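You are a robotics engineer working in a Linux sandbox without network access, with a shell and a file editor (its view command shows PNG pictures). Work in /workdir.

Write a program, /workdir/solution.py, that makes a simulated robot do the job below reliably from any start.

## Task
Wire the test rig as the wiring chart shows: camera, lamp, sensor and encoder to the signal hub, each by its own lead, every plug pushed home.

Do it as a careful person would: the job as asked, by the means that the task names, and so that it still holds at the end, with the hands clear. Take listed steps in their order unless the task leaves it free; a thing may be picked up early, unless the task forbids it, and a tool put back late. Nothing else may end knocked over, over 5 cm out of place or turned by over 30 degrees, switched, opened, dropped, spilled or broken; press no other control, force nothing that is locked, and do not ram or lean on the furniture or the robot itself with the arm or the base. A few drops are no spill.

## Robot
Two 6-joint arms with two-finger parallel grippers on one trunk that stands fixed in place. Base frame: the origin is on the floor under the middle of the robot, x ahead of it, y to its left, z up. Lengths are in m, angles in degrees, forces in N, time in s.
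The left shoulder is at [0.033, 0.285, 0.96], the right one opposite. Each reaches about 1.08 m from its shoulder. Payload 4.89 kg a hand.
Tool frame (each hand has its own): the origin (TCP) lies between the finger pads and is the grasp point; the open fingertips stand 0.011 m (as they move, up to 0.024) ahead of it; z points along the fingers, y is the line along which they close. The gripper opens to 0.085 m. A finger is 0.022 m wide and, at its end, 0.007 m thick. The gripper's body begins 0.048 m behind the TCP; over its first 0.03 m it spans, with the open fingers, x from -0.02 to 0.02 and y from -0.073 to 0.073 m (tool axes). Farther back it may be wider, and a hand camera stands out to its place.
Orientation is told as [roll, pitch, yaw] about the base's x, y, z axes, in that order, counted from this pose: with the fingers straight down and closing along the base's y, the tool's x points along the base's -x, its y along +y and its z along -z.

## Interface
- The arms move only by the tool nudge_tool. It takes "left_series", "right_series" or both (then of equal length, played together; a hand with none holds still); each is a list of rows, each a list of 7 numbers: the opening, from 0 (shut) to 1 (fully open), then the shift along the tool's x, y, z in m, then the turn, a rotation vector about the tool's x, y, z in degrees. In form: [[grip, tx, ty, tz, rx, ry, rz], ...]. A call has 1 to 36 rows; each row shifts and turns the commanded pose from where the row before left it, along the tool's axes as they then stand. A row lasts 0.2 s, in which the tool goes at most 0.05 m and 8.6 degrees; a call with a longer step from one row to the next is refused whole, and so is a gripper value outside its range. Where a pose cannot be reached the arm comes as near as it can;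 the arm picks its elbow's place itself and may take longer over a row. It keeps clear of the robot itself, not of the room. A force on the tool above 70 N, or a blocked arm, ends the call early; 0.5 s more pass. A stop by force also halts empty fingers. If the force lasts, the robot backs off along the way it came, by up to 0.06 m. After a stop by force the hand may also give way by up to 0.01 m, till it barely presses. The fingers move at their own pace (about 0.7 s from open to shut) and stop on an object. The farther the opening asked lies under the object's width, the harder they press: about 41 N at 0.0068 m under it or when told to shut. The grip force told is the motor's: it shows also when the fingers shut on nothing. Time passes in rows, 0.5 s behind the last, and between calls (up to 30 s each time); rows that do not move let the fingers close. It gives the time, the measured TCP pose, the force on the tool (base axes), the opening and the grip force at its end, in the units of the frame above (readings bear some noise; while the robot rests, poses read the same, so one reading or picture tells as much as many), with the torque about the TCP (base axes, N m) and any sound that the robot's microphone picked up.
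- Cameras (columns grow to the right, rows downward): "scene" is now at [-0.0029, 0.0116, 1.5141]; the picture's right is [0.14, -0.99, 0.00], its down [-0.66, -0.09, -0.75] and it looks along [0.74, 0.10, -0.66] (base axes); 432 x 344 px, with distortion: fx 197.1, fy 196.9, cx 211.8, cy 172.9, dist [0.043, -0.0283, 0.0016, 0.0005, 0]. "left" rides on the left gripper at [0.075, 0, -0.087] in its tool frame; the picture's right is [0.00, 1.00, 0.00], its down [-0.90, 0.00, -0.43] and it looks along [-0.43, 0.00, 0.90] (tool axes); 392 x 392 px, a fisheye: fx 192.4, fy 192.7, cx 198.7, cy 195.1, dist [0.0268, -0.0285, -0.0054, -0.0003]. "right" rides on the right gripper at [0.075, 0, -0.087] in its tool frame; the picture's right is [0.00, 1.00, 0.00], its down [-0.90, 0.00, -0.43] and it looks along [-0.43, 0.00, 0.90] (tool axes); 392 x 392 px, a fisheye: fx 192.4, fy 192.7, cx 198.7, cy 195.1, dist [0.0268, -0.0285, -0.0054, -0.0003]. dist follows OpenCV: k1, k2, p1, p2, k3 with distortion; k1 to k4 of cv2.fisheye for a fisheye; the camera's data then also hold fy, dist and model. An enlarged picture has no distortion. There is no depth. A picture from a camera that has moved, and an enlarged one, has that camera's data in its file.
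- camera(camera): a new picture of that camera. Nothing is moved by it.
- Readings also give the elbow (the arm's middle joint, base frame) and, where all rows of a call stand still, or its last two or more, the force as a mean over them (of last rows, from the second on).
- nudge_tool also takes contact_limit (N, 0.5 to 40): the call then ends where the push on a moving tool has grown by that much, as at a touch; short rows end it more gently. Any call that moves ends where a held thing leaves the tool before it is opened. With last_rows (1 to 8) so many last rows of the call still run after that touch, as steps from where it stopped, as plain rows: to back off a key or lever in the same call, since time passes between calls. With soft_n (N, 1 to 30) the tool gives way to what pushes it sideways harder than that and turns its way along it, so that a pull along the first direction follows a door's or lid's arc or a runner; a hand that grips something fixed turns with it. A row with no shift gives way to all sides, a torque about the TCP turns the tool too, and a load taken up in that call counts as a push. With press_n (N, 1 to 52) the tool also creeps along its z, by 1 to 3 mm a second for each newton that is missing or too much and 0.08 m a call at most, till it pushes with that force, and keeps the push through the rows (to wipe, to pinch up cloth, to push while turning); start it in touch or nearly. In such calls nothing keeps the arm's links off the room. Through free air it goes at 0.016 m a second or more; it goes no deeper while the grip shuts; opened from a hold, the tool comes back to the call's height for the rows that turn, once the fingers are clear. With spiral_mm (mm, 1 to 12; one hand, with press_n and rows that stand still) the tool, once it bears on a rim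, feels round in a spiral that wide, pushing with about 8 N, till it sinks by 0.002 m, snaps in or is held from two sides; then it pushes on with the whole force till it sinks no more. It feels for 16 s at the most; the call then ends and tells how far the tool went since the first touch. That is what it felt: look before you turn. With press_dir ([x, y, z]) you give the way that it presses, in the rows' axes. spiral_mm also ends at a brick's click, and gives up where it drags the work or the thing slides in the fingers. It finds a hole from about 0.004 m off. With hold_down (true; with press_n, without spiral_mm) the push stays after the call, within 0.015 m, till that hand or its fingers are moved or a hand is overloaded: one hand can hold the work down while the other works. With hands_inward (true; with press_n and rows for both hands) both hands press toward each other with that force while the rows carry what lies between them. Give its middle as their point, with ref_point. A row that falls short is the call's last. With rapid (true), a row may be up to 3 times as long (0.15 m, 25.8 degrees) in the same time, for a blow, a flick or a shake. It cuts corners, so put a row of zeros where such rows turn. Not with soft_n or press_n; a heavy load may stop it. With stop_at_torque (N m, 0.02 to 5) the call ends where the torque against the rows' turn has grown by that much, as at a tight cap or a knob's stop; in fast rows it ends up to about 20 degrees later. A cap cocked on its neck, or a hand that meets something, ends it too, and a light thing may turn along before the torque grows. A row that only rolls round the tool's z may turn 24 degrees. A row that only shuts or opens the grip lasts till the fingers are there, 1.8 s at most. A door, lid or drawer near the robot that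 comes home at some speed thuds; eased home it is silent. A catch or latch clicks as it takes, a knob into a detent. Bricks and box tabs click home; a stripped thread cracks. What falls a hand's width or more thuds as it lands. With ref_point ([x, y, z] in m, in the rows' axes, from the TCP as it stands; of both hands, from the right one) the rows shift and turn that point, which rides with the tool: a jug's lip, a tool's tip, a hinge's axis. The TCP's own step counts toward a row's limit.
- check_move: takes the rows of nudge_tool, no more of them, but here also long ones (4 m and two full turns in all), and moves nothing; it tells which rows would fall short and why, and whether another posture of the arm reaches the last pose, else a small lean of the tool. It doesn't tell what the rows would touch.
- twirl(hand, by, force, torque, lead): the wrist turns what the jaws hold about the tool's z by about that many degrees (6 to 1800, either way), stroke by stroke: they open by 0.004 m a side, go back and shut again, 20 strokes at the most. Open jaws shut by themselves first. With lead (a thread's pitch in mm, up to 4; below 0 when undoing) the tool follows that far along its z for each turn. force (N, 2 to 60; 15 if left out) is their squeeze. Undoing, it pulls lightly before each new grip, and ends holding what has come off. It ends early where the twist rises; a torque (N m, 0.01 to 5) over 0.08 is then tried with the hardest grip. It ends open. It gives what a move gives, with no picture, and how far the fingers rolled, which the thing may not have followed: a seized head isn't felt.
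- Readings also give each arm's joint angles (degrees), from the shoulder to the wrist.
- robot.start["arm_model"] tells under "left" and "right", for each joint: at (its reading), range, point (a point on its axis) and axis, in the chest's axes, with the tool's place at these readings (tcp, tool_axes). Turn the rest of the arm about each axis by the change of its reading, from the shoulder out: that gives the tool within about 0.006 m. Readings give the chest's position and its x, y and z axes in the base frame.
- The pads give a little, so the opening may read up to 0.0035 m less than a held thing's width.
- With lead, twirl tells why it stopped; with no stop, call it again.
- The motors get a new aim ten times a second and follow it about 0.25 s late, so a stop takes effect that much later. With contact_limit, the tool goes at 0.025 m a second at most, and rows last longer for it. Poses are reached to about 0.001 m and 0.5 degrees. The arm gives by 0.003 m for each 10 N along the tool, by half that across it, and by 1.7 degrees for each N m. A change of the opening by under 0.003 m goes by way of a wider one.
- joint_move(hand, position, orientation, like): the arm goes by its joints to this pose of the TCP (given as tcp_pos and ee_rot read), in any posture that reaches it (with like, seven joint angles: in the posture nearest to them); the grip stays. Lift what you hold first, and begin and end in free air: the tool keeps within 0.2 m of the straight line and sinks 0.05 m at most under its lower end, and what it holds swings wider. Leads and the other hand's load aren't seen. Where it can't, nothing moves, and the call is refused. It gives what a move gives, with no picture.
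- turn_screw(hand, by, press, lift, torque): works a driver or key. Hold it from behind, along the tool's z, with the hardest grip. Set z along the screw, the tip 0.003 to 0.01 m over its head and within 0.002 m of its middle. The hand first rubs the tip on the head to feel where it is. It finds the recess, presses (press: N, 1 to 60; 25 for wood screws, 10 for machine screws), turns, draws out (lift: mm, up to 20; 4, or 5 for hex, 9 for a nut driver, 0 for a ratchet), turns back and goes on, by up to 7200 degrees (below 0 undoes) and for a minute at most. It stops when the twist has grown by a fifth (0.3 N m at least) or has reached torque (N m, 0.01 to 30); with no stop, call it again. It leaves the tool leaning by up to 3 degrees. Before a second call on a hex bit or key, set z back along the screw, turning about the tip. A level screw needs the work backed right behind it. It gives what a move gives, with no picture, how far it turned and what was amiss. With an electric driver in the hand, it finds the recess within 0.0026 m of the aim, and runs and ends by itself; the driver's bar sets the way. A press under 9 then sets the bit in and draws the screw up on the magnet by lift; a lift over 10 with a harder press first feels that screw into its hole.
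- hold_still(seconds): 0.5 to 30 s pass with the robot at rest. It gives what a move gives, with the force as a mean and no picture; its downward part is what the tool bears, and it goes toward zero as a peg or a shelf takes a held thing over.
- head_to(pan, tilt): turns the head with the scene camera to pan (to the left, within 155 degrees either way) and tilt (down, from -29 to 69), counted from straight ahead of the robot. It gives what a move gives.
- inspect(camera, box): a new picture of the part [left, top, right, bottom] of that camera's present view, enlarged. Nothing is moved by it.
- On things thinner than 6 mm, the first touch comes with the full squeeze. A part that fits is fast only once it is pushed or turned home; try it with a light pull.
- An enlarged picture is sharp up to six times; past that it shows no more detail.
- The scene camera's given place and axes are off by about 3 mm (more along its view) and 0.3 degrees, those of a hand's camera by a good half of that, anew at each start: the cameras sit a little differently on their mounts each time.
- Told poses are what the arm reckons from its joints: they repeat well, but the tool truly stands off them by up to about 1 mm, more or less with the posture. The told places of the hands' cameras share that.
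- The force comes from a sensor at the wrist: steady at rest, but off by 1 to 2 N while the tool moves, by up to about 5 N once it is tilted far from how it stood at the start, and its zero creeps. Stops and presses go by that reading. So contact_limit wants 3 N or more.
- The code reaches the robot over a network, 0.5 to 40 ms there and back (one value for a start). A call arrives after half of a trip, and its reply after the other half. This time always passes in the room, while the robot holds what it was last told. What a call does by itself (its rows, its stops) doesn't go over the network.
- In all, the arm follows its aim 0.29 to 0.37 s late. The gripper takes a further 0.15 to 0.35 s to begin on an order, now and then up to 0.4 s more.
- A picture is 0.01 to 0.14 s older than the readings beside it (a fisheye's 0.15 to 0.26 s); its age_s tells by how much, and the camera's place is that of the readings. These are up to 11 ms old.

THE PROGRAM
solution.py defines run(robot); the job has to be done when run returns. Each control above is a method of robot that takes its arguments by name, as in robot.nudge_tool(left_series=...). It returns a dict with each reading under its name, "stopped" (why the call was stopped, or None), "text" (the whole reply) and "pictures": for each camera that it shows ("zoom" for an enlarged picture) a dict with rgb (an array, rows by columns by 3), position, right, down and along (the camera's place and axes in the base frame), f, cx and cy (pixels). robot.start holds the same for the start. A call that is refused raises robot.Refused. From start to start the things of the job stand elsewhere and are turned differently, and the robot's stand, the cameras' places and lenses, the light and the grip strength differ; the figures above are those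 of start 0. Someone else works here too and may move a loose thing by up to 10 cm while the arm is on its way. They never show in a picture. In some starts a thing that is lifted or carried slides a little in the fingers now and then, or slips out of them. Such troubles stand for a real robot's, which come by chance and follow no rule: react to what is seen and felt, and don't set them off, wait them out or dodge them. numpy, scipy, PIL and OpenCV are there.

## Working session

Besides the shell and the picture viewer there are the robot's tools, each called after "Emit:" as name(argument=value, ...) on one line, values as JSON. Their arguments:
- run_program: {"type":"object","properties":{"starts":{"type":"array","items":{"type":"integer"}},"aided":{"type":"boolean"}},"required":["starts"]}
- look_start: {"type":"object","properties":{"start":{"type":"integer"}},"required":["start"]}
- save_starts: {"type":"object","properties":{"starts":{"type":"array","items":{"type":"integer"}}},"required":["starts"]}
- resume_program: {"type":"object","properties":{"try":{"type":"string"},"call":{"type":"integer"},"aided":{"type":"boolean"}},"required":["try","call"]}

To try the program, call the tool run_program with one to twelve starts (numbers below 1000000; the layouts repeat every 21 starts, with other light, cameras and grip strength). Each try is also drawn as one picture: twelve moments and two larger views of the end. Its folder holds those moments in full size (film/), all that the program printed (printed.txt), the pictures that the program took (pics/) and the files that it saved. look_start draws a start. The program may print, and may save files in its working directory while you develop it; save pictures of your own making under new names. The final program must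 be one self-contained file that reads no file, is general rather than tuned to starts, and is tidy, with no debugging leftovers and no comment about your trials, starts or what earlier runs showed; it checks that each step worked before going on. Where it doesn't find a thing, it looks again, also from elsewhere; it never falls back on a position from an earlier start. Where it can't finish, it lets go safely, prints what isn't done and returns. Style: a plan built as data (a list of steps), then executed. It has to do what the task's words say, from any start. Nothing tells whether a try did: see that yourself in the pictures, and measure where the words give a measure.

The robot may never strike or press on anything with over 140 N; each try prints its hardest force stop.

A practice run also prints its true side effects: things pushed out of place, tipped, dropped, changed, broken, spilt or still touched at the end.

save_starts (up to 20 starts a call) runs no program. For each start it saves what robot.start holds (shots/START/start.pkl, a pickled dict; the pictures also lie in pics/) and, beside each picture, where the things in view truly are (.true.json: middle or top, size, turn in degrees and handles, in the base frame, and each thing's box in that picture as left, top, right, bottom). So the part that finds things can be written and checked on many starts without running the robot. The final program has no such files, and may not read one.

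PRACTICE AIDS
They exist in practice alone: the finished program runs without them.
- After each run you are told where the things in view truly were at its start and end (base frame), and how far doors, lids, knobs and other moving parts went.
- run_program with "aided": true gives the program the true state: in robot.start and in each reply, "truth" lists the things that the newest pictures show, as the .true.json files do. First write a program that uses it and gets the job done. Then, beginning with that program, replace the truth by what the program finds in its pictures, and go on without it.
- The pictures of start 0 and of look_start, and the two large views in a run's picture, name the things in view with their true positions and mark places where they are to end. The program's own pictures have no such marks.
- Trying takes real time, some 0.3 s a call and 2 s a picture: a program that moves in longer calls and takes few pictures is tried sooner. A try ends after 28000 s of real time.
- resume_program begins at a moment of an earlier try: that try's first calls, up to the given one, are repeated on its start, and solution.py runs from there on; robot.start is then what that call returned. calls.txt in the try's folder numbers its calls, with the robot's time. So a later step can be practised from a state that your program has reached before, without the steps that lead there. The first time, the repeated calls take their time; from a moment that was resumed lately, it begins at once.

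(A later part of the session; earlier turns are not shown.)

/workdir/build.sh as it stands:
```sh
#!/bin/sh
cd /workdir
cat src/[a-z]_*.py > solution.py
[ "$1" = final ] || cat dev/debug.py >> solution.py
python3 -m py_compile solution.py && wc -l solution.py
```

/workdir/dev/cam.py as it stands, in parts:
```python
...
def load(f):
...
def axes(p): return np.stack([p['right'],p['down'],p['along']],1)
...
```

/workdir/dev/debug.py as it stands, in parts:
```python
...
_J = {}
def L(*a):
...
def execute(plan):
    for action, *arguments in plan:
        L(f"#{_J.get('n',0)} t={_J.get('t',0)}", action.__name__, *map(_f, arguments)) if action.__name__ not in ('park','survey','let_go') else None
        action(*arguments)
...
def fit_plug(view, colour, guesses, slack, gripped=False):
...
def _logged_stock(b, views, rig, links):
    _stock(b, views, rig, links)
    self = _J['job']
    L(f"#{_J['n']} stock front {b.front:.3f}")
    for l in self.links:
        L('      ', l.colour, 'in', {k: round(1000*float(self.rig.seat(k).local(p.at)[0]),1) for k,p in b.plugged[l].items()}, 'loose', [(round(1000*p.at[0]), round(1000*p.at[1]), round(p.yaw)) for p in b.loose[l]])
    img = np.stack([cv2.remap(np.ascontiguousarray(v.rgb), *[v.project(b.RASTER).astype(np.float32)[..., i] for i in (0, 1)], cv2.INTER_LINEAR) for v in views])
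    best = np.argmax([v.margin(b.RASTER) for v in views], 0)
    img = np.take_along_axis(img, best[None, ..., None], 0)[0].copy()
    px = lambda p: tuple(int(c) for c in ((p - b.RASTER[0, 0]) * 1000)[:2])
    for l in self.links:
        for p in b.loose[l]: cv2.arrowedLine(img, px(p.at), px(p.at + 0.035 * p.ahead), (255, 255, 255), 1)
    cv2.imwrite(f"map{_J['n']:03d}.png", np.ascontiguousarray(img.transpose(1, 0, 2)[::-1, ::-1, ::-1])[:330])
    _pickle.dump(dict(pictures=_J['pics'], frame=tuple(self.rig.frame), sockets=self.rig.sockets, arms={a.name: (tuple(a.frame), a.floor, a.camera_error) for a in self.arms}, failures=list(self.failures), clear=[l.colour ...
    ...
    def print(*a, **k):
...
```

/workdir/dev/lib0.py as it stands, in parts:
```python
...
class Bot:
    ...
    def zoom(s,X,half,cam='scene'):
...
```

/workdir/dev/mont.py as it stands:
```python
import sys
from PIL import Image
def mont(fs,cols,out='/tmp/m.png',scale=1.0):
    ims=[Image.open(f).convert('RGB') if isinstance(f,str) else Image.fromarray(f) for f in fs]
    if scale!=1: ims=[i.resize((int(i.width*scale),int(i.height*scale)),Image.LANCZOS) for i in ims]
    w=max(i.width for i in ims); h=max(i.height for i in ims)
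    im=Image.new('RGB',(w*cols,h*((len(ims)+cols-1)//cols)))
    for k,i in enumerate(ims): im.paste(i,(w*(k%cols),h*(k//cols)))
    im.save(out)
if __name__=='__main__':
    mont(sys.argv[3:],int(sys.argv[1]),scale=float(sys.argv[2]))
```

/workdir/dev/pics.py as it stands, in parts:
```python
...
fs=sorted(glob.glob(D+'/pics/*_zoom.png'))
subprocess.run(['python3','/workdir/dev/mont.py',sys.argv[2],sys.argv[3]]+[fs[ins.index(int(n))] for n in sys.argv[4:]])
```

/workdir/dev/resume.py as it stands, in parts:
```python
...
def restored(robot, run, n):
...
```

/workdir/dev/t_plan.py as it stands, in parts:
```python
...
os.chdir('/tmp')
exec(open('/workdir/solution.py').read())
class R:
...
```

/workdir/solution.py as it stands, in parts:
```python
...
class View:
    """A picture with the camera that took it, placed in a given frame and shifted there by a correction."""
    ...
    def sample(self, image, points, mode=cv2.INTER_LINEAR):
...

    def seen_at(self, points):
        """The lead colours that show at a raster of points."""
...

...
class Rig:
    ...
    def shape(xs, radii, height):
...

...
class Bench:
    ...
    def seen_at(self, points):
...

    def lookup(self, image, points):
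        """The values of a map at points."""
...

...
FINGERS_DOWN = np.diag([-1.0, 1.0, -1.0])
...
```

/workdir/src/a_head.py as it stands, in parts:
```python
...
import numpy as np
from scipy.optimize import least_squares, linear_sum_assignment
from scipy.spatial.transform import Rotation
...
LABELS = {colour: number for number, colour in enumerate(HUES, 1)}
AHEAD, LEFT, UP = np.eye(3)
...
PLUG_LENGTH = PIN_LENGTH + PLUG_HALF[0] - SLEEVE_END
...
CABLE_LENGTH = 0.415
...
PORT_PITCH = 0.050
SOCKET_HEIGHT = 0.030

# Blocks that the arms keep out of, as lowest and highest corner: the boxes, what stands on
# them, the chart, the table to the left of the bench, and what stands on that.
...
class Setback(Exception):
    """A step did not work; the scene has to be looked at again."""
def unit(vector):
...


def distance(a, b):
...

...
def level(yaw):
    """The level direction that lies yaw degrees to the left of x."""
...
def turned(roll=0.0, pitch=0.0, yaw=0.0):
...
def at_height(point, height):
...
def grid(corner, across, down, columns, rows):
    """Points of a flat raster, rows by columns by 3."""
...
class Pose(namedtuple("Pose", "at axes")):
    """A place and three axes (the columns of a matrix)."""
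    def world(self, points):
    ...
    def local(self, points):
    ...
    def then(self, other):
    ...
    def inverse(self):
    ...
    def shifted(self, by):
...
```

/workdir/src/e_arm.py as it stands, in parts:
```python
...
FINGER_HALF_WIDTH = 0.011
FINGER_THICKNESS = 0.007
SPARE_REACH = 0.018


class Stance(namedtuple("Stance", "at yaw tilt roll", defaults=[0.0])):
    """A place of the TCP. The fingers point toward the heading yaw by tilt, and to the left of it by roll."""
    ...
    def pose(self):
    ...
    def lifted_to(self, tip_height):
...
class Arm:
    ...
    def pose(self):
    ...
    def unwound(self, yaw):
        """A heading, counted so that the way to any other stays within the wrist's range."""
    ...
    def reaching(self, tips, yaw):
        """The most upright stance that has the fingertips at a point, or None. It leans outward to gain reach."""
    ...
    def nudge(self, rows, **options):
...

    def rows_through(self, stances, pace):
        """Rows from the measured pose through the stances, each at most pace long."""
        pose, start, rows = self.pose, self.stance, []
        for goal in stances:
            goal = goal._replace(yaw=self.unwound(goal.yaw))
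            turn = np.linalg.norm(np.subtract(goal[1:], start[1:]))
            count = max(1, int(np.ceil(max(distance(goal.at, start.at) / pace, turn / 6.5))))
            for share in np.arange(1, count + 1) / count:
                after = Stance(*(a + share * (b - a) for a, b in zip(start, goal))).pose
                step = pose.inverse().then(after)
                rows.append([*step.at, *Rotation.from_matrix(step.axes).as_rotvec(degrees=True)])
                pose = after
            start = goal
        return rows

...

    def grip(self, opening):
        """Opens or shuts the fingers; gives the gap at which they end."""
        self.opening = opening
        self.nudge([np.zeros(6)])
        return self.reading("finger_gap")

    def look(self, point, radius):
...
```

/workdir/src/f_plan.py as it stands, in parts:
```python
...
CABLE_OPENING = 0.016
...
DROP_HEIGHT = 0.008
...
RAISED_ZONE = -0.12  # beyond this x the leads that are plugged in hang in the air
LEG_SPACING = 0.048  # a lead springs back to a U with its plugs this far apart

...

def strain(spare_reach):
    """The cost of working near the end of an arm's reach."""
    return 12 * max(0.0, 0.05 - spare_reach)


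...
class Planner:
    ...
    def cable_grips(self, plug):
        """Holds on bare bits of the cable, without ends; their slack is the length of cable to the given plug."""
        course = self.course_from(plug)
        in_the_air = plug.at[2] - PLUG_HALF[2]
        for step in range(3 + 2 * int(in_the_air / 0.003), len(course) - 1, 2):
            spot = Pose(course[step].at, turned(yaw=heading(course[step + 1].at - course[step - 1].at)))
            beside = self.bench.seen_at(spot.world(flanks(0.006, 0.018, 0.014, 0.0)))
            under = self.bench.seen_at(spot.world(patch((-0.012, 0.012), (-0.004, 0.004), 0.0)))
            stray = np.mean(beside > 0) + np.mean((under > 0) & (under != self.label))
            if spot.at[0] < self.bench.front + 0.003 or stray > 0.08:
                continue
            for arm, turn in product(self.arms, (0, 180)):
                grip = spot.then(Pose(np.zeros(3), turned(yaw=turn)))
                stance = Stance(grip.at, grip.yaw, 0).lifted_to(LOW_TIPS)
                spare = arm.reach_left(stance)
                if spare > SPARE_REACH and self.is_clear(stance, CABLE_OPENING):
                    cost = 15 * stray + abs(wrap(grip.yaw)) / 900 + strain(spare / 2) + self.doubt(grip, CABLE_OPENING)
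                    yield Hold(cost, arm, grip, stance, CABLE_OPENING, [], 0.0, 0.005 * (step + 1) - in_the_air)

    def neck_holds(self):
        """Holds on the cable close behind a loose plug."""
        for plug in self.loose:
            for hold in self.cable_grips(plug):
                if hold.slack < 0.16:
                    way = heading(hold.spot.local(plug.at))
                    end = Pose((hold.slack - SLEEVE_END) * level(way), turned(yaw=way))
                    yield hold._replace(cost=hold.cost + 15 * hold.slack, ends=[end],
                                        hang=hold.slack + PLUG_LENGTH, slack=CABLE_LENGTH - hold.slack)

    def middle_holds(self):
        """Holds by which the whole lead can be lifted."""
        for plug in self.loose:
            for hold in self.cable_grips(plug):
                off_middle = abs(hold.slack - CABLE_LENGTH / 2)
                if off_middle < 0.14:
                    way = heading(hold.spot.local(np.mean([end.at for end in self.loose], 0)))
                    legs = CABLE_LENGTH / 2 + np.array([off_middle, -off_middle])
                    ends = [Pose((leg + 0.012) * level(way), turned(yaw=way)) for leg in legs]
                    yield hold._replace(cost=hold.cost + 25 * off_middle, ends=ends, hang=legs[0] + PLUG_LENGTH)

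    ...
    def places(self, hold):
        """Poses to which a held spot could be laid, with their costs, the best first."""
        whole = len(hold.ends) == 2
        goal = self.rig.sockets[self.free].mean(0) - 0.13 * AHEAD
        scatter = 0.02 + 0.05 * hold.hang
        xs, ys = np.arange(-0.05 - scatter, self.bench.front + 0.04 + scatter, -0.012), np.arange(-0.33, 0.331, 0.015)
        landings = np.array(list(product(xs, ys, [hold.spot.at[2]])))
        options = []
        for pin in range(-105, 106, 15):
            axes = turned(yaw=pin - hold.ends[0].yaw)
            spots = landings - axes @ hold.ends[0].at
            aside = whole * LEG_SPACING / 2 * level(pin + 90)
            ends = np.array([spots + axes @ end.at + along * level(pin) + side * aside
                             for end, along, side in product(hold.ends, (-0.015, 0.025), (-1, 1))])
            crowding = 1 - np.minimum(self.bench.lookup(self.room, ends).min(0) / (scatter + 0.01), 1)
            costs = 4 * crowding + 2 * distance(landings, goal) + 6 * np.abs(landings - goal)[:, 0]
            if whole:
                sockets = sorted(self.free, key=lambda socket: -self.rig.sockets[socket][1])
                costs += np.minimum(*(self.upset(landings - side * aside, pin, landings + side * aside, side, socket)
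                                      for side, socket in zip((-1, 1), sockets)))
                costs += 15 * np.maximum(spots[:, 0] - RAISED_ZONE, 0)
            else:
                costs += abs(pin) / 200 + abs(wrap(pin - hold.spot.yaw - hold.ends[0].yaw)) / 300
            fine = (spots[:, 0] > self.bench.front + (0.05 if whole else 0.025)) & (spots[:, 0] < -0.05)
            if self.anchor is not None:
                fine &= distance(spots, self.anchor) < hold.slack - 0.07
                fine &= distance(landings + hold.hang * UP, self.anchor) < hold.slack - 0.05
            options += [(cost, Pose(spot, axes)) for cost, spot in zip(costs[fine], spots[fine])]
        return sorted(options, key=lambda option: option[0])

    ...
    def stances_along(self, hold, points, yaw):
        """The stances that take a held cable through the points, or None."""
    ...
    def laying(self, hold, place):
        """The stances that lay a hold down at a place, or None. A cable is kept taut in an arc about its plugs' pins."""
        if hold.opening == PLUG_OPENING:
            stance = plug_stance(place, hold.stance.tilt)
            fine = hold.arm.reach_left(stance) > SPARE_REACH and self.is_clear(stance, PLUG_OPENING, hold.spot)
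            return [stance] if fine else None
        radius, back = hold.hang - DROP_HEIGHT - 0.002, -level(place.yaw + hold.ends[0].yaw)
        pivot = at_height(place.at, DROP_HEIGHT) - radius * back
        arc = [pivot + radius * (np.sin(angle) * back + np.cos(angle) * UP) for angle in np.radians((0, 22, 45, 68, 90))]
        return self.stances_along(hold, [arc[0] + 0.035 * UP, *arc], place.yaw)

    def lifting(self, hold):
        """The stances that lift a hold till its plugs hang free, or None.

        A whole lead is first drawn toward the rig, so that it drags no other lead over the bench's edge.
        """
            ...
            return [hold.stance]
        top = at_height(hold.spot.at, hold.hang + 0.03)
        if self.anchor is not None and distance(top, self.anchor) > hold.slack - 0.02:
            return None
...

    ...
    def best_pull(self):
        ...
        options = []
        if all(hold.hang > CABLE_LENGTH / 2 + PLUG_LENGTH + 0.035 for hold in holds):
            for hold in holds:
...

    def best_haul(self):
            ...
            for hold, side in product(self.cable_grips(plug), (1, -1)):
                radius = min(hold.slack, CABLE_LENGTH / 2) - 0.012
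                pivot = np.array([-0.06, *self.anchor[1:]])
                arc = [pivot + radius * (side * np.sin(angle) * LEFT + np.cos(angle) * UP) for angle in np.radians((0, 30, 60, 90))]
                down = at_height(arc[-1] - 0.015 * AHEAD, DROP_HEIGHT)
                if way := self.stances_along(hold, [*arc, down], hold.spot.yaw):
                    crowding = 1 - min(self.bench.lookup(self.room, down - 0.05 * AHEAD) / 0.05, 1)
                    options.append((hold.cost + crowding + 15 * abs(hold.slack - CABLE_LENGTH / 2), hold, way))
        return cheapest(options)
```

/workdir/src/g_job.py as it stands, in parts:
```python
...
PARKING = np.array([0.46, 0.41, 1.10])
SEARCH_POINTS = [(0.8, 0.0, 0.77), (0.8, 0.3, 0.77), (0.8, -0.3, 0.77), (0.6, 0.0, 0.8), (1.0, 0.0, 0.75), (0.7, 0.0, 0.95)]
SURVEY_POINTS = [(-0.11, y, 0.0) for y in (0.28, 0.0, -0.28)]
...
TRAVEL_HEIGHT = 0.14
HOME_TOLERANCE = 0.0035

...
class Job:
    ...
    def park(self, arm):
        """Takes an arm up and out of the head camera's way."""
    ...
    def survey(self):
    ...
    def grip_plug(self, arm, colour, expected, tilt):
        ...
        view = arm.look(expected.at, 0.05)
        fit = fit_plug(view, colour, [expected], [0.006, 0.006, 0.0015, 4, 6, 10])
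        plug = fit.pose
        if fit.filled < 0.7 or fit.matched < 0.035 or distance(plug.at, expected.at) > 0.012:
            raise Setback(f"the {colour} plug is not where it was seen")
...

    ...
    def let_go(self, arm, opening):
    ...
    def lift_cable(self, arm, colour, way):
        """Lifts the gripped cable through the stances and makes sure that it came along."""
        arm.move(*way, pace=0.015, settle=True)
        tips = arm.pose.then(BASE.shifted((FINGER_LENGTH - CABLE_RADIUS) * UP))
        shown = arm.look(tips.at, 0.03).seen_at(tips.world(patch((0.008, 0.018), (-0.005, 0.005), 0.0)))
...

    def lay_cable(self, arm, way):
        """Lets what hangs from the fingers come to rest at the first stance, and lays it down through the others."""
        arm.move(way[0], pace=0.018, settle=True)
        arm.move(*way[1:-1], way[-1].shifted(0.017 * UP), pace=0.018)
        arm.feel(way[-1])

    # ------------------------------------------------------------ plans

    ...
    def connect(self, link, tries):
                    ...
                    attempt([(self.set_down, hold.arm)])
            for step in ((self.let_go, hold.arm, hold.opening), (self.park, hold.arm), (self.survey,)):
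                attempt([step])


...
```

View /tmp/m.png

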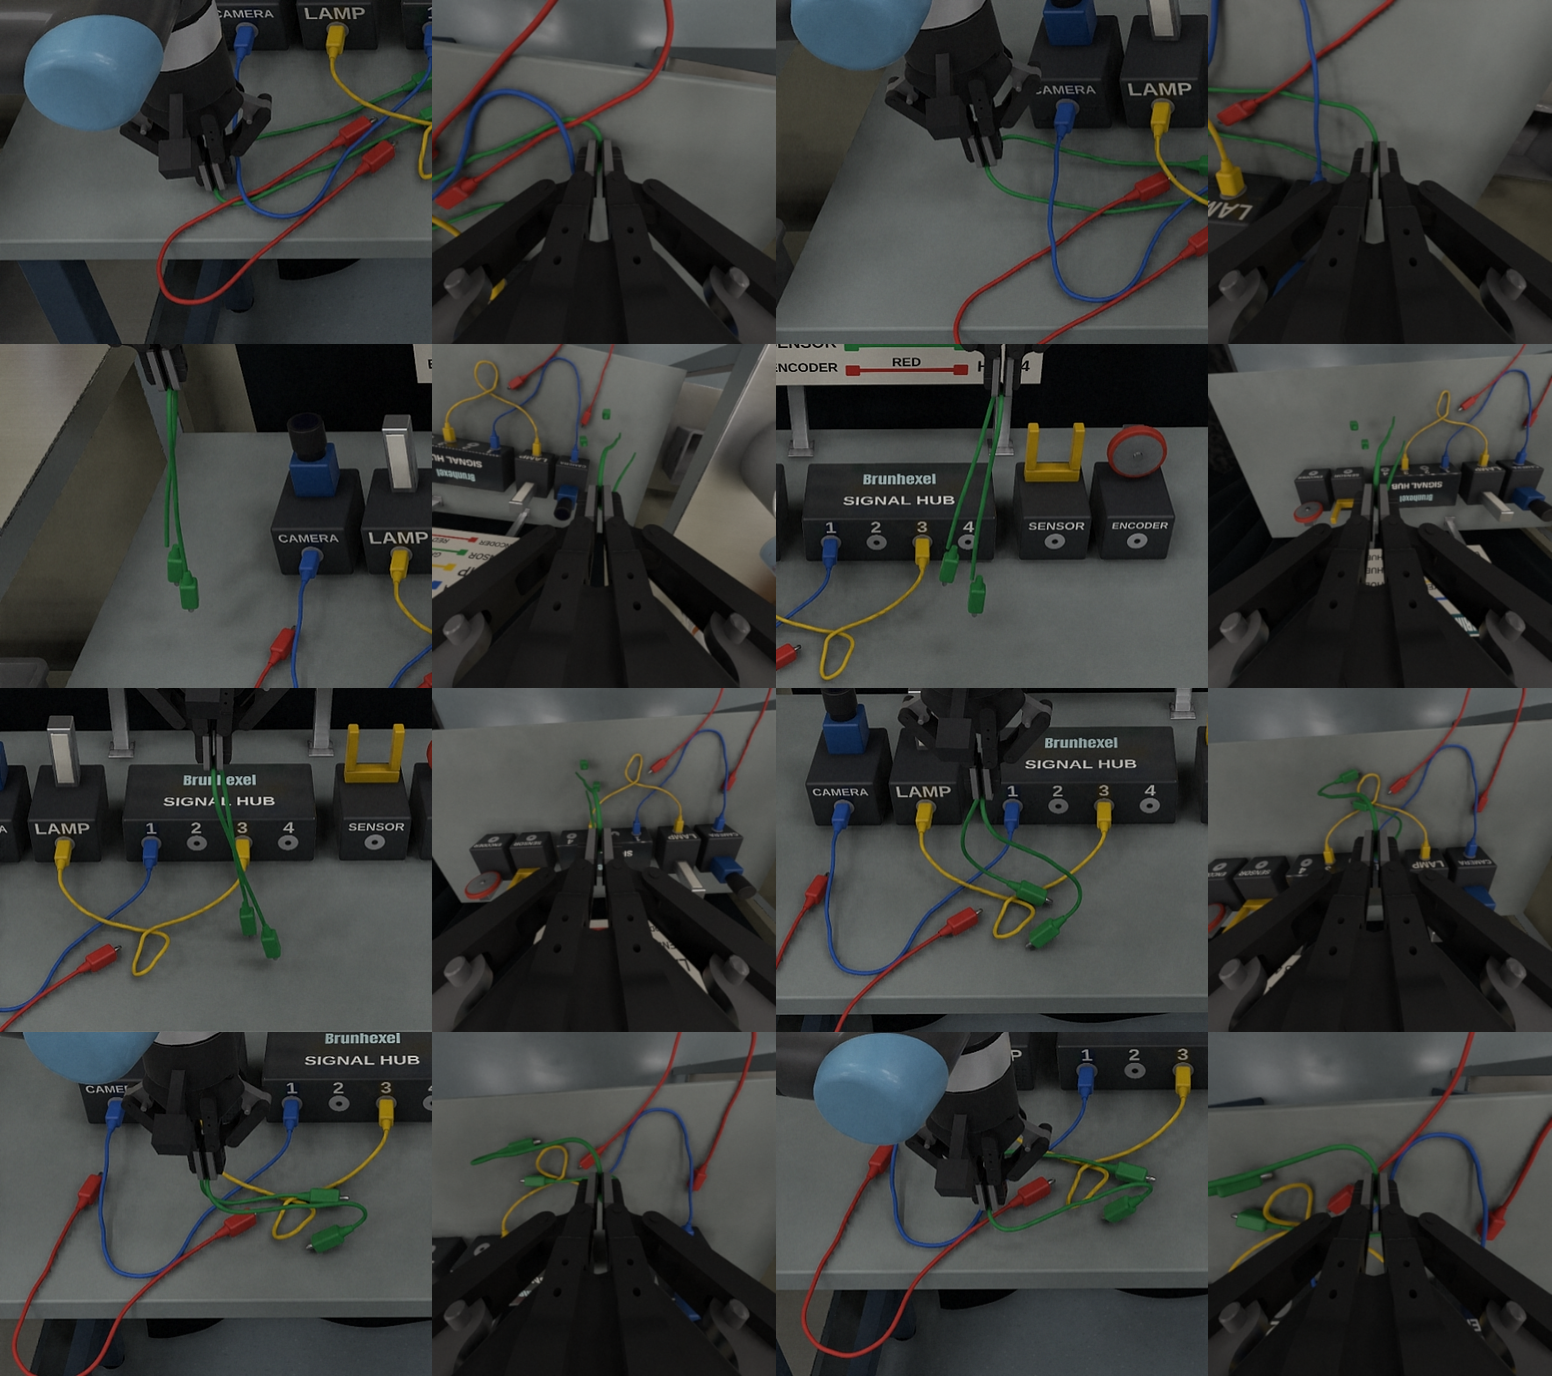

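```bash
cd /workdir && cat runs/011_start*/log.txt runs/010_start*/log.txt | grep -oE " in \{[^}]*\}" | grep -oE ": -?[0-9.]+" | tr -d ': ' | python3 -c "
import sys,numpy as np
v=np.array([float(x) for x in sys.stdin]); h,e=np.histogram(v,np.arange(-5,3,0.4)); print(list(zip(np.round(e,1).tolist(),h.tolist())))"
for r in 011_start0 011_start5 011_start3; do grep -E "blue in" runs/$r/log.txt | grep -oE "\{0: [^,}]*" | tr '\n' ' '; echo; done
python3 - <<'EOF'
def sub(f,a,b):
    s=open(f).read(); assert s.count(a)==1,(f,a,s.count(a)); open(f,'w').write(s.replace(a,b))
f='src/e_arm.py'
s=open(f).read()
a=s.index('    def rows_through'); b=s.index('    def grip(self')
s=s[:a]+'''    def course(self, stances, pace):
        """Steps from the measured stance through the given ones, at most pace long: place and angles of each."""
        steps = [np.hstack(self.stance)]
        for stance in stances:
            goal = np.hstack(stance._replace(yaw=self.unwound(stance.yaw)))
            count = max(distance(goal[:3], steps[-1][:3]) / pace, distance(goal[3:], steps[-1][3:]) / 6.5, 1)
            steps += list(np.linspace(steps[-1], goal, int(np.ceil(count)) + 1)[1:])
        return np.array(steps)

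    @staticmethod
    def rows_along(course):
        poses = [Stance(step[:3], *step[3:]).pose for step in course]
        moves = [before.inverse().then(after) for before, after in zip(poses, poses[1:])]
        return [[*move.at, *Rotation.from_matrix(move.axes).as_rotvec(degrees=True)] for move in moves]

    def move(self, *stances, pace=0.045, settle=False, gently=False):
        """Goes through free air.

        settle waits at the end, so that a picture shows the hand at rest. gently spreads each change
        of speed over one swing of a hanging lead, which then keeps still.
        """
        spread = SWING_ROWS if gently else 1
        length = MOST_ROWS - spread - 1
        for way in (stances, stances[-1:]):
            course = self.course(way, pace)
            for first in range(0, len(course) - 1, length):
                part = np.pad(course[first:first + length + 1], ((spread - 1,) * 2, (0, 0)), "edge")
                rows = self.rows_along(sliding_window_view(part, spread, axis=0).mean(-1))
                stopped = self.nudge(rows + [np.zeros(6)] * 2 * settle)["stopped"]
                if stopped:
                    raise Setback(f"the {self.name} arm was {stopped}")
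            if distance(self.pose.at, stances[-1].at) < 0.006:
                return
        if distance(self.pose.at, stances[-1].at) > 0.015:
            raise Setback(f"the {self.name} arm fell short")

    def feel(self, *stances, limit=5.0, pace=0.005):
        """Goes slowly until the push on the tool has grown by the limit; gives the reply."""
        return self.nudge(self.rows_along(self.course(stances, pace))[:MOST_ROWS], contact_limit=limit)

'''+s[b:]
s=s.replace('SPARE_REACH = 0.018\n','SPARE_REACH = 0.018\nMOST_ROWS = 36\nSWING_ROWS = 5\n')
open(f,'w').write(s)
sub('src/a_head.py','from scipy.optimize','from numpy.lib.stride_tricks import sliding_window_view\nfrom scipy.optimize')
sub('src/a_head.py','SOCKET_HEIGHT = 0.030\n','SOCKET_HEIGHT = 0.030\nBENCH_HALF_WIDTH = 0.46\n')

f='src/f_plan.py'
sub(f,'''LEG_SPACING = 0.048''','''BEND_LOSS = 0.022  # of a cable's length, this much is lost where it bends out of the fingers or a socket
LEG_SPACING = 0.048''')
sub(f,'''def strain(spare''','''def trailing(spot, away, hang):
    """The way of the fingertips that lays down what hangs from them and ends over a spot, drawing the cable straight."""
    start = at_height(spot, 0.0) - (hang + 0.03) * away
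    shares = [(0.0, 1.0), (0.44, 0.74), (0.81, 0.4)]
    return [start - 0.02 * away + (hang + 0.035) * UP, *(start + hang * (out * away + up * UP) for out, up in shares),
            at_height(spot, DROP_HEIGHT)]


def strain(spare''')
sub(f,'''            if spot.at[0] < self.bench.front + 0.003 or stray > 0.08:''','''            if spot.at[0] < self.bench.front + 0.003 or abs(spot.at[1]) > BENCH_HALF_WIDTH - 0.01 or stray > 0.08:''')
sub(f,'''hang=hold.slack + PLUG_LENGTH, slack''','''hang=hold.slack + PLUG_LENGTH - BEND_LOSS, slack''')
sub(f,'''ends=ends, hang=legs[0] + PLUG_LENGTH)''','''ends=ends, hang=legs[0] + PLUG_LENGTH - BEND_LOSS)''')
sub(f,'''            if whole:
                sockets''','''            if whole:
                legs = np.array([spots + along * level(pin) + side * aside for along in (-0.02, 0.02, 0.07, 0.12) for side in (-1, 1)])
                costs += 1.5 * np.mean(self.bench.lookup(self.room, legs) < 0.03, 0)
                sockets''')
sub(f,'''            fine = (spots[:, 0] > self.bench.front + (0.05 if whole else 0.025)) & (spots[:, 0] < -0.05)
''','''            fine = (spots[:, 0] > self.bench.front + (0.05 if whole else 0.025)) & (spots[:, 0] < -0.05)
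            fine &= np.abs(spots[:, 1]) < BENCH_HALF_WIDTH - 0.045
''')
sub(f,'''        """The stances that lay a hold down at a place, or None. A cable is kept taut in an arc about its plugs' pins."""''','''        """The stances that lay a hold down at a place, or None."""''')
sub(f,'''        radius, back = hold.hang - DROP_HEIGHT - 0.002, -level(place.yaw + hold.ends[0].yaw)
        pivot = at_height(place.at, DROP_HEIGHT) - radius * back
        arc = [pivot + radius * (np.sin(angle) * back + np.cos(angle) * UP) for angle in np.radians((0, 22, 45, 68, 90))]
        return self.stances_along(hold, [arc[0] + 0.035 * UP, *arc], place.yaw)
''','''        return self.stances_along(hold, trailing(place.at, -level(place.yaw + hold.ends[0].yaw), hold.hang), place.yaw)
''')
sub(f,'''        top = at_height(hold.spot.at, hold.hang + 0.03)
        if self.anchor is not None and distance(top, self.anchor) > hold.slack - 0.02:''','''        top = at_height(hold.spot.at, hold.hang + 0.05)
        if self.anchor is not None and distance(top, self.anchor) > hold.slack - 2 * BEND_LOSS:''')
sub(f,'''fine &= distance(landings + hold.hang * UP, self.anchor) < hold.slack - 0.05''','''fine &= distance(landings + hold.hang * UP, self.anchor) < hold.slack - 0.08''')
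sub(f,'''hold.hang > CABLE_LENGTH / 2 + PLUG_LENGTH + 0.035 for''','''hold.hang > CABLE_LENGTH / 2 + PLUG_LENGTH - BEND_LOSS + 0.035 for''')
sub(f,'''                radius = min(hold.slack, CABLE_LENGTH / 2) - 0.012
                pivot = np.array([-0.06, *self.anchor[1:]])
                arc = [pivot + radius * (side * np.sin(angle) * LEFT + np.cos(angle) * UP) for angle in np.radians((0, 30, 60, 90))]
                down = at_height(arc[-1] - 0.015 * AHEAD, DROP_HEIGHT)
                if way := self.stances_along(hold, [*arc, down], hold.spot.yaw):
                    crowding = 1 - min(self.bench.lookup(self.room, down - 0.05 * AHEAD) / 0.05, 1)
                    options.append((hold.cost + crowding + 15 * abs(hold.slack - CABLE_LENGTH / 2), hold, way))
''','''                radius = max(hold.slack - 2 * BEND_LOSS - 0.015, 0.0)
                up, out = unit(UP - 0.2 * AHEAD), unit(side * LEFT - 0.45 * AHEAD)
                arc = [self.anchor + radius * unit(share * out + (1 - share) * up) for share in (0.0, 0.35, 0.65, 1.0)]
                down = at_height(arc[-1], DROP_HEIGHT)
                way = self.stances_along(hold, [*arc[:-1], down], hold.spot.yaw)
                if way and radius > 0.05 and abs(down[1]) < BENCH_HALF_WIDTH - 0.045:
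                    crowding = 1 - min(self.bench.lookup(self.room, down) / 0.05, 1)
                    options.append((hold.cost + crowding + 15 * abs(hold.slack - 0.28), hold, way))
''')

f='src/g_job.py'
sub(f,'HOME_TOLERANCE = 0.0035','HOME_TOLERANCE = 0.0018')
sub(f,'SEARCH_POINTS =','LOOKOUT = np.array([-0.13, 0.39, 0.33])  # from here a hand camera sees only bare bench behind the fingers\nSEARCH_POINTS =')
sub(f,'''        fit = fit_plug(view, colour, [expected], [0.006, 0.006, 0.0015, 4, 6, 10])
        plug = fit.pose
        if fit.filled < 0.7 or fit.matched < 0.035 or distance(plug.at, expected.at) > 0.012:''','''        guesses = [expected] + [expected.then(Pose(0.003 * UP, turned(roll, 8))) for roll in (-25, 25)]
        fit = fit_plug(view, colour, guesses, [0.006, 0.006, 0.002, 10, 7, 10])
        plug = fit.pose
        if fit.filled < 0.7 or fit.matched < 0.03 or distance(plug.at, expected.at) > 0.014:''')
sub(f,'''        arm.move(*way, pace=0.015, settle=True)
        tips''','''        arm.move(*way, pace=0.015, settle=True, gently=True)
        tips''')
sub(f,'''        arm.move(way[0], pace=0.018, settle=True)
        arm.move(*way[1:-1], way[-1].shifted(0.017 * UP), pace=0.018)
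        arm.feel(way[-1])
''','''        arm.move(way[0], pace=0.025, gently=True)
        arm.move(*way[1:-1], way[-1].shifted(0.017 * UP), pace=0.018, gently=True)
        arm.feel(way[-1])

    @staticmethod
    def has_lead_on_fingers(arm):
        points = arm.pose.world(grid(np.array([FINGER_HALF_WIDTH, -0.02, -0.015]), 0.001 * LEFT, 0.001 * UP, 41, 45))
        shown = (arm.look(points[22, 20], 0.04).seen_at(points) > 0).astype(np.uint8)
        return cv2.erode(shown, np.ones((3, 3), np.uint8)).sum() > 15

    def withdraw(self, arm):
        """Takes the open hand up and makes sure that no lead is caught on it; one that is gets trailed off over the bench."""
        for side in (1, -1, 1, -1):
            lookout = Stance(LOOKOUT * [1, arm.side, 1], 0.0, 0.0)
            arm.move(arm.stance.lifted_to(lookout.tip_height), lookout, settle=True)
            if not self.has_lead_on_fingers(arm):
                return
            way = trailing(np.array([-0.14, 0.16 * side, 0.0]), side * LEFT, 0.22)
            self.lay_cable(arm, [arm.reaching(point + 0.01 * UP, 0.0) for point in way])
''')
sub(f,'''            for step in ((self.let_go, hold.arm, hold.opening), (self.park, hold.arm), (self.survey,)):''','''            for step in ((self.let_go, hold.arm, hold.opening), (self.withdraw, hold.arm), (self.park, hold.arm), (self.survey,)):''')
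EOF
sed -i "s/not in ('park','survey','let_go')/not in ('park','survey','let_go','withdraw')/" dev/debug.py
cat >> dev/debug.py <<'EOF'
_hooked = Job.has_lead_on_fingers
def _logged_hooked(arm):
    r = _hooked(arm)
    if r: L(f"      #{_J['n']} HOOKED {arm.name}")
    return r
Job.has_lead_on_fingers = staticmethod(_logged_hooked)
EOF
cat > /tmp/exp.py <<'EOF'
def run(robot):
    job = restored(robot, '011_start3', 176); arm = job.arms[0]; arm.opening = 0.0
    job.let_go(arm, CABLE_OPENING); job.withdraw(arm); job.park(arm); job.survey()
EOF
./build.sh && cat dev/resume.py /tmp/exp.py >> solution.py
```

```text
[(-5.0, 0), (-4.6, 0), (-4.2, 1), (-3.8, 3), (-3.4, 28), (-3.0, 11), (-2.6, 10), (-2.2, 35), (-1.8, 12), (-1.4, 36), (-1.0, 44), (-0.6, 186), (-0.2, 405), (0.2, 178), (0.6, 29), (1.0, 0), (1.4, 0), (1.8, 0), (2.2, 1)]
{0: 0.6 
{0: 0.2 
{0: 0.0 {0: -1.2 
1587 solution.py
```

Emit:
resume_program(try="011_start3", call=186, aided=true)

```text
start 3: the program ran to its end; ended at 366 s after 9 calls; force stops 0; side effects: none; picture: runs/015_start3/film.png
truly, at the start (base frame, m): blue lead middle [0.715, -0.139, 0.743]; blue plug middle [0.723, -0.007, 0.747], turned -150.0 degrees; blue plug middle [0.681, -0.031, 0.747], turned -150.0 degrees; yellow lead middle [0.764, -0.285, 0.743]; yellow plug middle [0.791, -0.159, 0.747], turned 179.0 degrees; yellow plug middle [0.743, -0.158, 0.747], turned 179.0 degrees; green lead middle [0.689, 0.199, 0.743]; green plug middle [0.725, 0.082, 0.747], turned 35.0 degrees; green plug middle [0.773, 0.095, 0.747], turned 27.0 degrees; red lead middle [0.606, 0.236, 0.742]; red plug middle [0.669, 0.125, 0.747], turned 40.0 degrees; red plug middle [0.706, 0.155, 0.747], turned 38.0 degrees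; wash bowl middle [0.7, 0.62, 0.938], turned 180.0 degrees
truly, at the end (base frame, m): blue lead middle [0.696, 0.201, 0.753]; blue plug middle [0.809, 0.09, 0.77], turned 90.0 degrees; blue plug middle [0.808, 0.275, 0.771], turned 90.0 degrees; yellow lead middle [0.719, 0.088, 0.758]; yellow plug middle [0.809, 0.185, 0.77], turned 90.0 degrees; yellow plug middle [0.809, -0.01, 0.77], turned 67.0 degrees; green lead middle [0.721, 0.431, 0.761]; green plug middle [0.702, 0.32, 0.747], turned 1.0 degrees; green plug middle [0.811, 0.339, 0.747], turned 37.0 degrees; red lead middle [0.589, 0.254, 0.739]; red plug middle [0.677, 0.129, 0.747], turned 44.0 degrees; red plug middle [0.721, 0.28, 0.747], turned 78.0 degrees; wash bowl middle [0.7, 0.62, 0.938], turned 180.0 degrees
```

```bash
cd /workdir && cat runs/015_start3/log.txt | cut -c1-150; python3 dev/mont.py 5 0.8 runs/015_start3/pics/*zoom.png
```

```text
#176 stock front -0.236
       blue in {2: 0.0, 0: 0.0} loose []
       yellow in {4: -0.2, 1: 0.1} loose []
       green in {} loose [(-45, 76, -60), (-94, 69, -60)]
       red in {} loose [(-146, 118, -44), (-115, 142, -52)]
      #178 left S([-176.5, 154.8, 31.4],-3.2,-0.1) F[-0.1, 0.0, 0.4] gap 0.016 
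      #180 left S([-129.5, 390.4, 330.3],-0.2,0.1) F[-0.2, -0.6, 0.0] gap 0.016 heard: thud 
#185 stock front -0.236
       blue in {2: -0.1, 0: 0.2} loose []
       yellow in {4: -0.3, 1: 0.2} loose []
       green in {} loose [(-12, 322, -52), (-122, 305, -92)]
       red in {} loose [(-146, 114, -44), (-101, 265, -12)]
```

View /tmp/m.png

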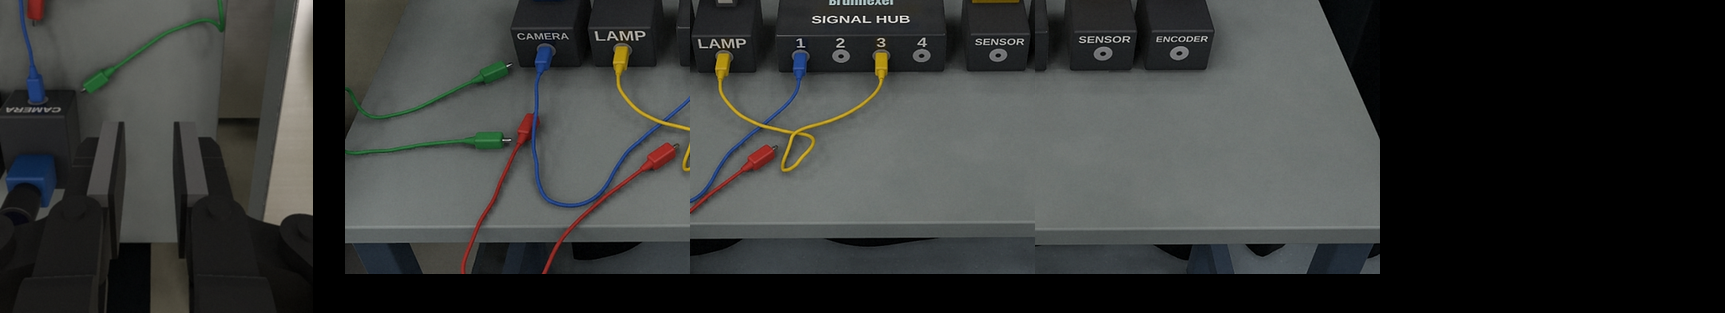

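```bash
cd /workdir && python3 - <<'EOF'
def sub(f,a,b):
    s=open(f).read(); assert s.count(a)==1,(f,a,s.count(a)); open(f,'w').write(s.replace(a,b))
f='src/g_job.py'
s=open(f).read()
a=s.index('    @staticmethod\n    def has_lead_on_fingers'); b=s.index('    # ------------------------------------------------------------ plans')
s=s[:a]+'''    @staticmethod
    def has_lead_on_fingers(arm):
        """Whether something as thick as a near cable shows at the raised fingers, and stays there when the hand moves."""
        zone = grid(np.array([FINGER_HALF_WIDTH, -0.02, -0.015]), 0.001 * LEFT, 0.001 * UP, 41, 45)
        stance, caught = arm.stance.lifted_to(TRAVEL_HEIGHT), np.ones((len(LABELS), *zone.shape[:2]), bool)
        for shift in (0.0, -0.06 * np.sign(stance.at[1])):
            arm.move(stance.shifted(shift * LEFT), pace=0.03, settle=True)
            shown = arm.look(arm.pose.world(zone[22, 20]), 0.04).seen_at(arm.pose.world(zone))
            thick = np.array([minimum_filter(shown == label, 3) for label in LABELS.values()])
            caught = maximum_filter(caught, (1, 7, 7)) & thick
            if caught.sum() < 15:
                return False
        return True

    def withdraw(self, arm):
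        """Takes the open hand up. A lead that is caught on a finger is trailed off over the middle of the bench."""
        for side in (1, -1, 1, -1):
            if not self.has_lead_on_fingers(arm):
                return
            way = trailing(np.array([-0.14, 0.14 * side, 0.0]), side * LEFT, 0.2)
            self.lay_cable(arm, [arm.reaching(point + 0.005 * UP, 0.0) for point in way])

'''+s[b:]
s=s.replace('LOOKOUT = np.array([-0.13, 0.39, 0.33])  # from here a hand camera sees only bare bench behind the fingers\n','')
s=s.replace('HOME_TOLERANCE = 0.0018','HOME_TOLERANCE = 0.0015')
open(f,'w').write(s)
sub('src/a_head.py','from scipy.optimize','from scipy.ndimage import maximum_filter, minimum_filter\nfrom scipy.optimize')
sub('dev/debug.py',"""    img = np.stack([cv2""","""    if _J.get('truth'):
        T = _J['truth']; T = T['things'] if isinstance(T, dict) else T
        P = [self.arms[0].frame.local(t['centre']) for t in T if 'plug' in t['name']]
        out = {k: round(1000*(p[0]+0.015),1) for k, s in enumerate(rig.sockets) for p in P if abs(p[1]-s[1]) < 0.006 and abs(p[2]-0.03) < 0.005 and -0.03 < p[0] < -0.0165}
        if out: L('       truly out', out)
    img = np.stack([cv2""")
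EOF
./build.sh && cat dev/resume.py /tmp/exp.py >> solution.py
```

```text
1598 solution.py
```

Emit:
resume_program(try="011_start3", call=186, aided=true)

```text
start 3: the program ran to its end; ended at 367 s after 11 calls; force stops 0; side effects: green lead is still touched; picture: runs/016_start3/film.png
truly, at the start (base frame, m): blue lead middle [0.715, -0.139, 0.743]; blue plug middle [0.723, -0.007, 0.747], turned -150.0 degrees; blue plug middle [0.681, -0.031, 0.747], turned -150.0 degrees; yellow lead middle [0.764, -0.285, 0.743]; yellow plug middle [0.791, -0.159, 0.747], turned 179.0 degrees; yellow plug middle [0.743, -0.158, 0.747], turned 179.0 degrees; green lead middle [0.689, 0.199, 0.743]; green plug middle [0.725, 0.082, 0.747], turned 35.0 degrees; green plug middle [0.773, 0.095, 0.747], turned 27.0 degrees; red lead middle [0.606, 0.236, 0.742]; red plug middle [0.669, 0.125, 0.747], turned 40.0 degrees; red plug middle [0.706, 0.155, 0.747], turned 38.0 degrees; wash bowl middle [0.7, 0.62, 0.938], turned 180.0 degrees
truly, at the end (base frame, m): blue lead middle [0.696, 0.201, 0.753]; blue plug middle [0.809, 0.09, 0.77], turned 90.0 degrees; blue plug middle [0.808, 0.275, 0.771], turned 90.0 degrees; yellow lead middle [0.719, 0.089, 0.758]; yellow plug middle [0.809, 0.185, 0.77], turned 90.0 degrees; yellow plug middle [0.809, -0.01, 0.77], turned 67.0 degrees; green lead middle [0.466, 0.43, 1.031]; green plug middle [0.451, 0.42, 0.895], turned -4.0 degrees; green plug middle [0.495, 0.429, 0.919], turned 10.0 degrees; red lead middle [0.588, 0.255, 0.739]; red plug middle [0.676, 0.131, 0.747], turned 45.0 degrees; red plug middle [0.721, 0.28, 0.747], turned 78.0 degrees; wash bowl middle [0.7, 0.62, 0.938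], turned 180.0 degrees
```

```bash
cd /workdir && cat runs/016_start3/log.txt | cut -c1-150 | tail -n +6; python3 dev/mont.py 6 0.7 runs/016_start3/pics/*zoom.png
```

```text
      #178 left S([-176.5, 154.8, 31.4],-3.2,-0.1) F[0.1, 0.0, 0.3] gap 0.016 
#187 stock front -0.236
       blue in {2: -0.1, 0: 0.2} loose []
       yellow in {4: -0.3, 1: 0.2} loose []
       green in {} loose []
       red in {} loose [(-147, 117, -44), (-101, 265, -12)]
```

View /tmp/m.png

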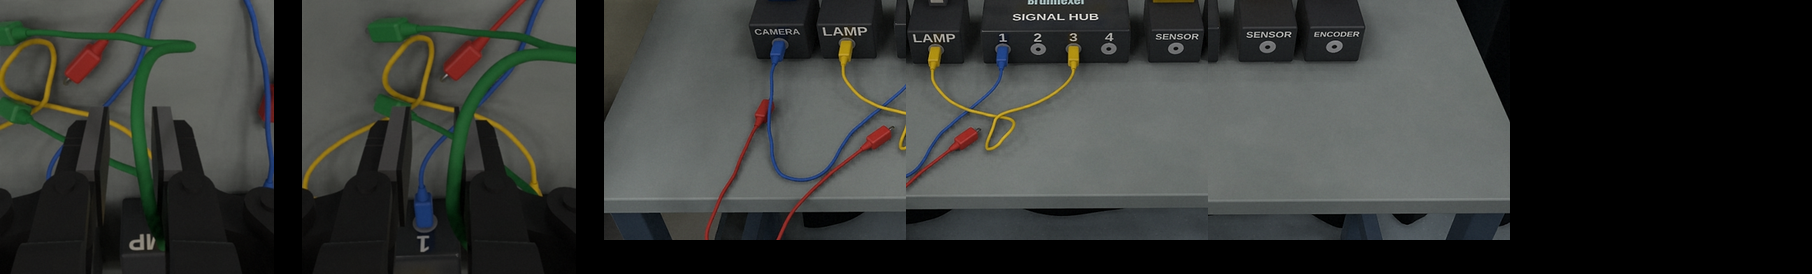

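```bash
cd /workdir && cat > /tmp/t.py <<'EOF'
import sys,glob,os; sys.path.insert(0,'/workdir/dev'); from cam import load
os.chdir('/tmp'); exec(open('/workdir/solution.py').read())
out=[]
for f in sorted(glob.glob('/workdir/runs/016_start3/pics/*zoom.png'))[:2]:
    v=View(load(f))
    # tool pose from the camera's: fingers down, yaw -3.2
    tool=Pose(np.zeros(3),turned(yaw=-3.2)@FINGERS_DOWN); tool=Pose(v.pose.at-tool.axes@[0.075,0,-0.087],tool.axes)
    zone = grid(np.array([FINGER_HALF_WIDTH, -0.025, -0.025]), 0.001 * LEFT, 0.001 * UP, 51, 65)
    s=v.seen_at(tool.world(zone)); rgb=v.sample(v.rgb,tool.world(zone))
    out+=[rgb,np.repeat((s*60)[...,None],3,2),np.repeat((minimum_filter(s==3,3)*255).astype(np.uint8)[...,None],3,2)]
    print(minimum_filter(s==3,3).sum())
cv2.imwrite('/tmp/m.png',cv2.resize(np.hstack(out),None,fx=4,fy=4,interpolation=0)[::-1,:,::-1])
EOF
python3 /tmp/t.py
```

```text
140
206
```

View /tmp/m.png

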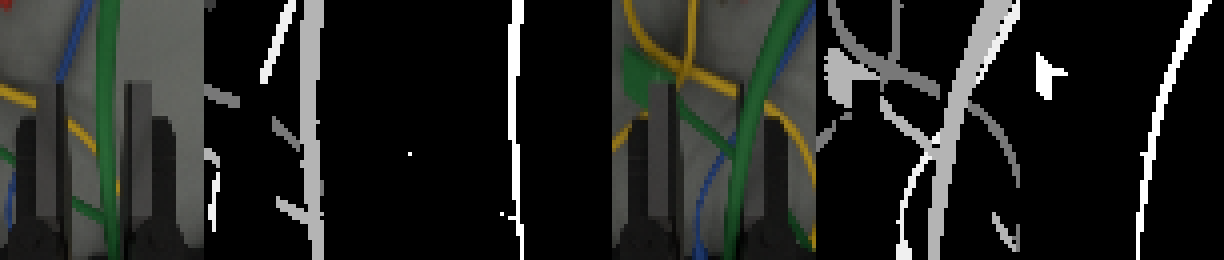

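```bash
cd /workdir && python3 - <<'EOF'
f='src/g_job.py'
s=open(f).read()
a=s.index('    @staticmethod\n    def has_lead_on_fingers'); b=s.index('    def withdraw')
s=s[:a]+'''    @staticmethod
    def has_lead_on_fingers(arm):
        """Whether something as thick and long as a near cable shows along the fingers."""
        zone = arm.pose.world(grid(np.array([FINGER_HALF_WIDTH, -0.025, -0.025]), 0.001 * LEFT, 0.001 * UP, 51, 65))
        shown = arm.look(zone[32, 25], 0.04).seen_at(zone)
        thick = [cv2.erode((shown == label).astype(np.uint8), np.ones((3, 3))) for label in LABELS.values()]
        return any((cv2.connectedComponentsWithStats(mask)[2][1:, cv2.CC_STAT_HEIGHT] > 40).any() for mask in thick)

'''+s[b:]
s=s.replace('''        for side in (1, -1, 1, -1):
            if not self.has_lead_on_fingers(arm):''','''        for side in (1, -1, 1, -1):
            raised = arm.stance.lifted_to(TRAVEL_HEIGHT)
            upright = Stance(raised.at + min(-0.1 - raised.at[0], 0) * AHEAD, raised.yaw, 0.0)
            arm.move(raised, upright, settle=True)
            if not self.has_lead_on_fingers(arm):''')
open(f,'w').write(s)
f='src/a_head.py'
s=open(f).read().replace('from scipy.ndimage import maximum_filter, minimum_filter\n',''); open(f,'w').write(s)
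EOF
./build.sh && cat dev/resume.py /tmp/exp.py >> solution.py
```

```text
1594 solution.py
```

Emit:
resume_program(try="011_start3", call=186, aided=true)

```text
start 3: the program ran to its end; ended at 378 s after 14 calls; force stops 0; side effects: none; picture: runs/017_start3/film.png
truly, at the start (base frame, m): blue lead middle [0.715, -0.139, 0.743]; blue plug middle [0.723, -0.007, 0.747], turned -150.0 degrees; blue plug middle [0.681, -0.031, 0.747], turned -150.0 degrees; yellow lead middle [0.764, -0.285, 0.743]; yellow plug middle [0.791, -0.159, 0.747], turned 179.0 degrees; yellow plug middle [0.743, -0.158, 0.747], turned 179.0 degrees; green lead middle [0.689, 0.199, 0.743]; green plug middle [0.725, 0.082, 0.747], turned 35.0 degrees; green plug middle [0.773, 0.095, 0.747], turned 27.0 degrees; red lead middle [0.606, 0.236, 0.742]; red plug middle [0.669, 0.125, 0.747], turned 40.0 degrees; red plug middle [0.706, 0.155, 0.747], turned 38.0 degrees; wash bowl middle [0.7, 0.62, 0.938], turned 180.0 degrees
truly, at the end (base frame, m): blue lead middle [0.696, 0.201, 0.753]; blue plug middle [0.809, 0.09, 0.77], turned 90.0 degrees; blue plug middle [0.808, 0.275, 0.771], turned 90.0 degrees; yellow lead middle [0.72, 0.088, 0.756]; yellow plug middle [0.809, 0.185, 0.77], turned 90.0 degrees; yellow plug middle [0.809, -0.01, 0.77], turned 67.0 degrees; green lead middle [0.675, 0.115, 0.765]; green plug middle [0.67, 0.002, 0.747], turned 5.0 degrees; green plug middle [0.708, 0.013, 0.748], turned -3.0 degrees; red lead middle [0.589, 0.255, 0.739]; red plug middle [0.678, 0.129, 0.747], turned 44.0 degrees; red plug middle [0.721, 0.28, 0.747], turned 78.0 degrees; wash bowl middle [0.7, 0.62, 0.938], turned 180.0 degrees
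```

```bash
cd /workdir && cat runs/017_start3/log.txt | cut -c1-150 | tail -n +6; python3 dev/mont.py 6 0.7 runs/017_start3/pics/*zoom.png
```

```text
      #178 left S([-176.5, 154.7, 31.4],-3.2,-0.1) F[-0.2, 0.3, 0.4] gap 0.016 
      #181 HOOKED left
#190 stock front -0.236
       blue in {2: -0.0, 0: 0.2} loose []
       yellow in {4: -0.2, 1: 0.1} loose []
       green in {} loose [(-154, -13, -84), (-116, -2, -100)]
       red in {} loose [(-145, 115, -44), (-102, 265, -12)]
```

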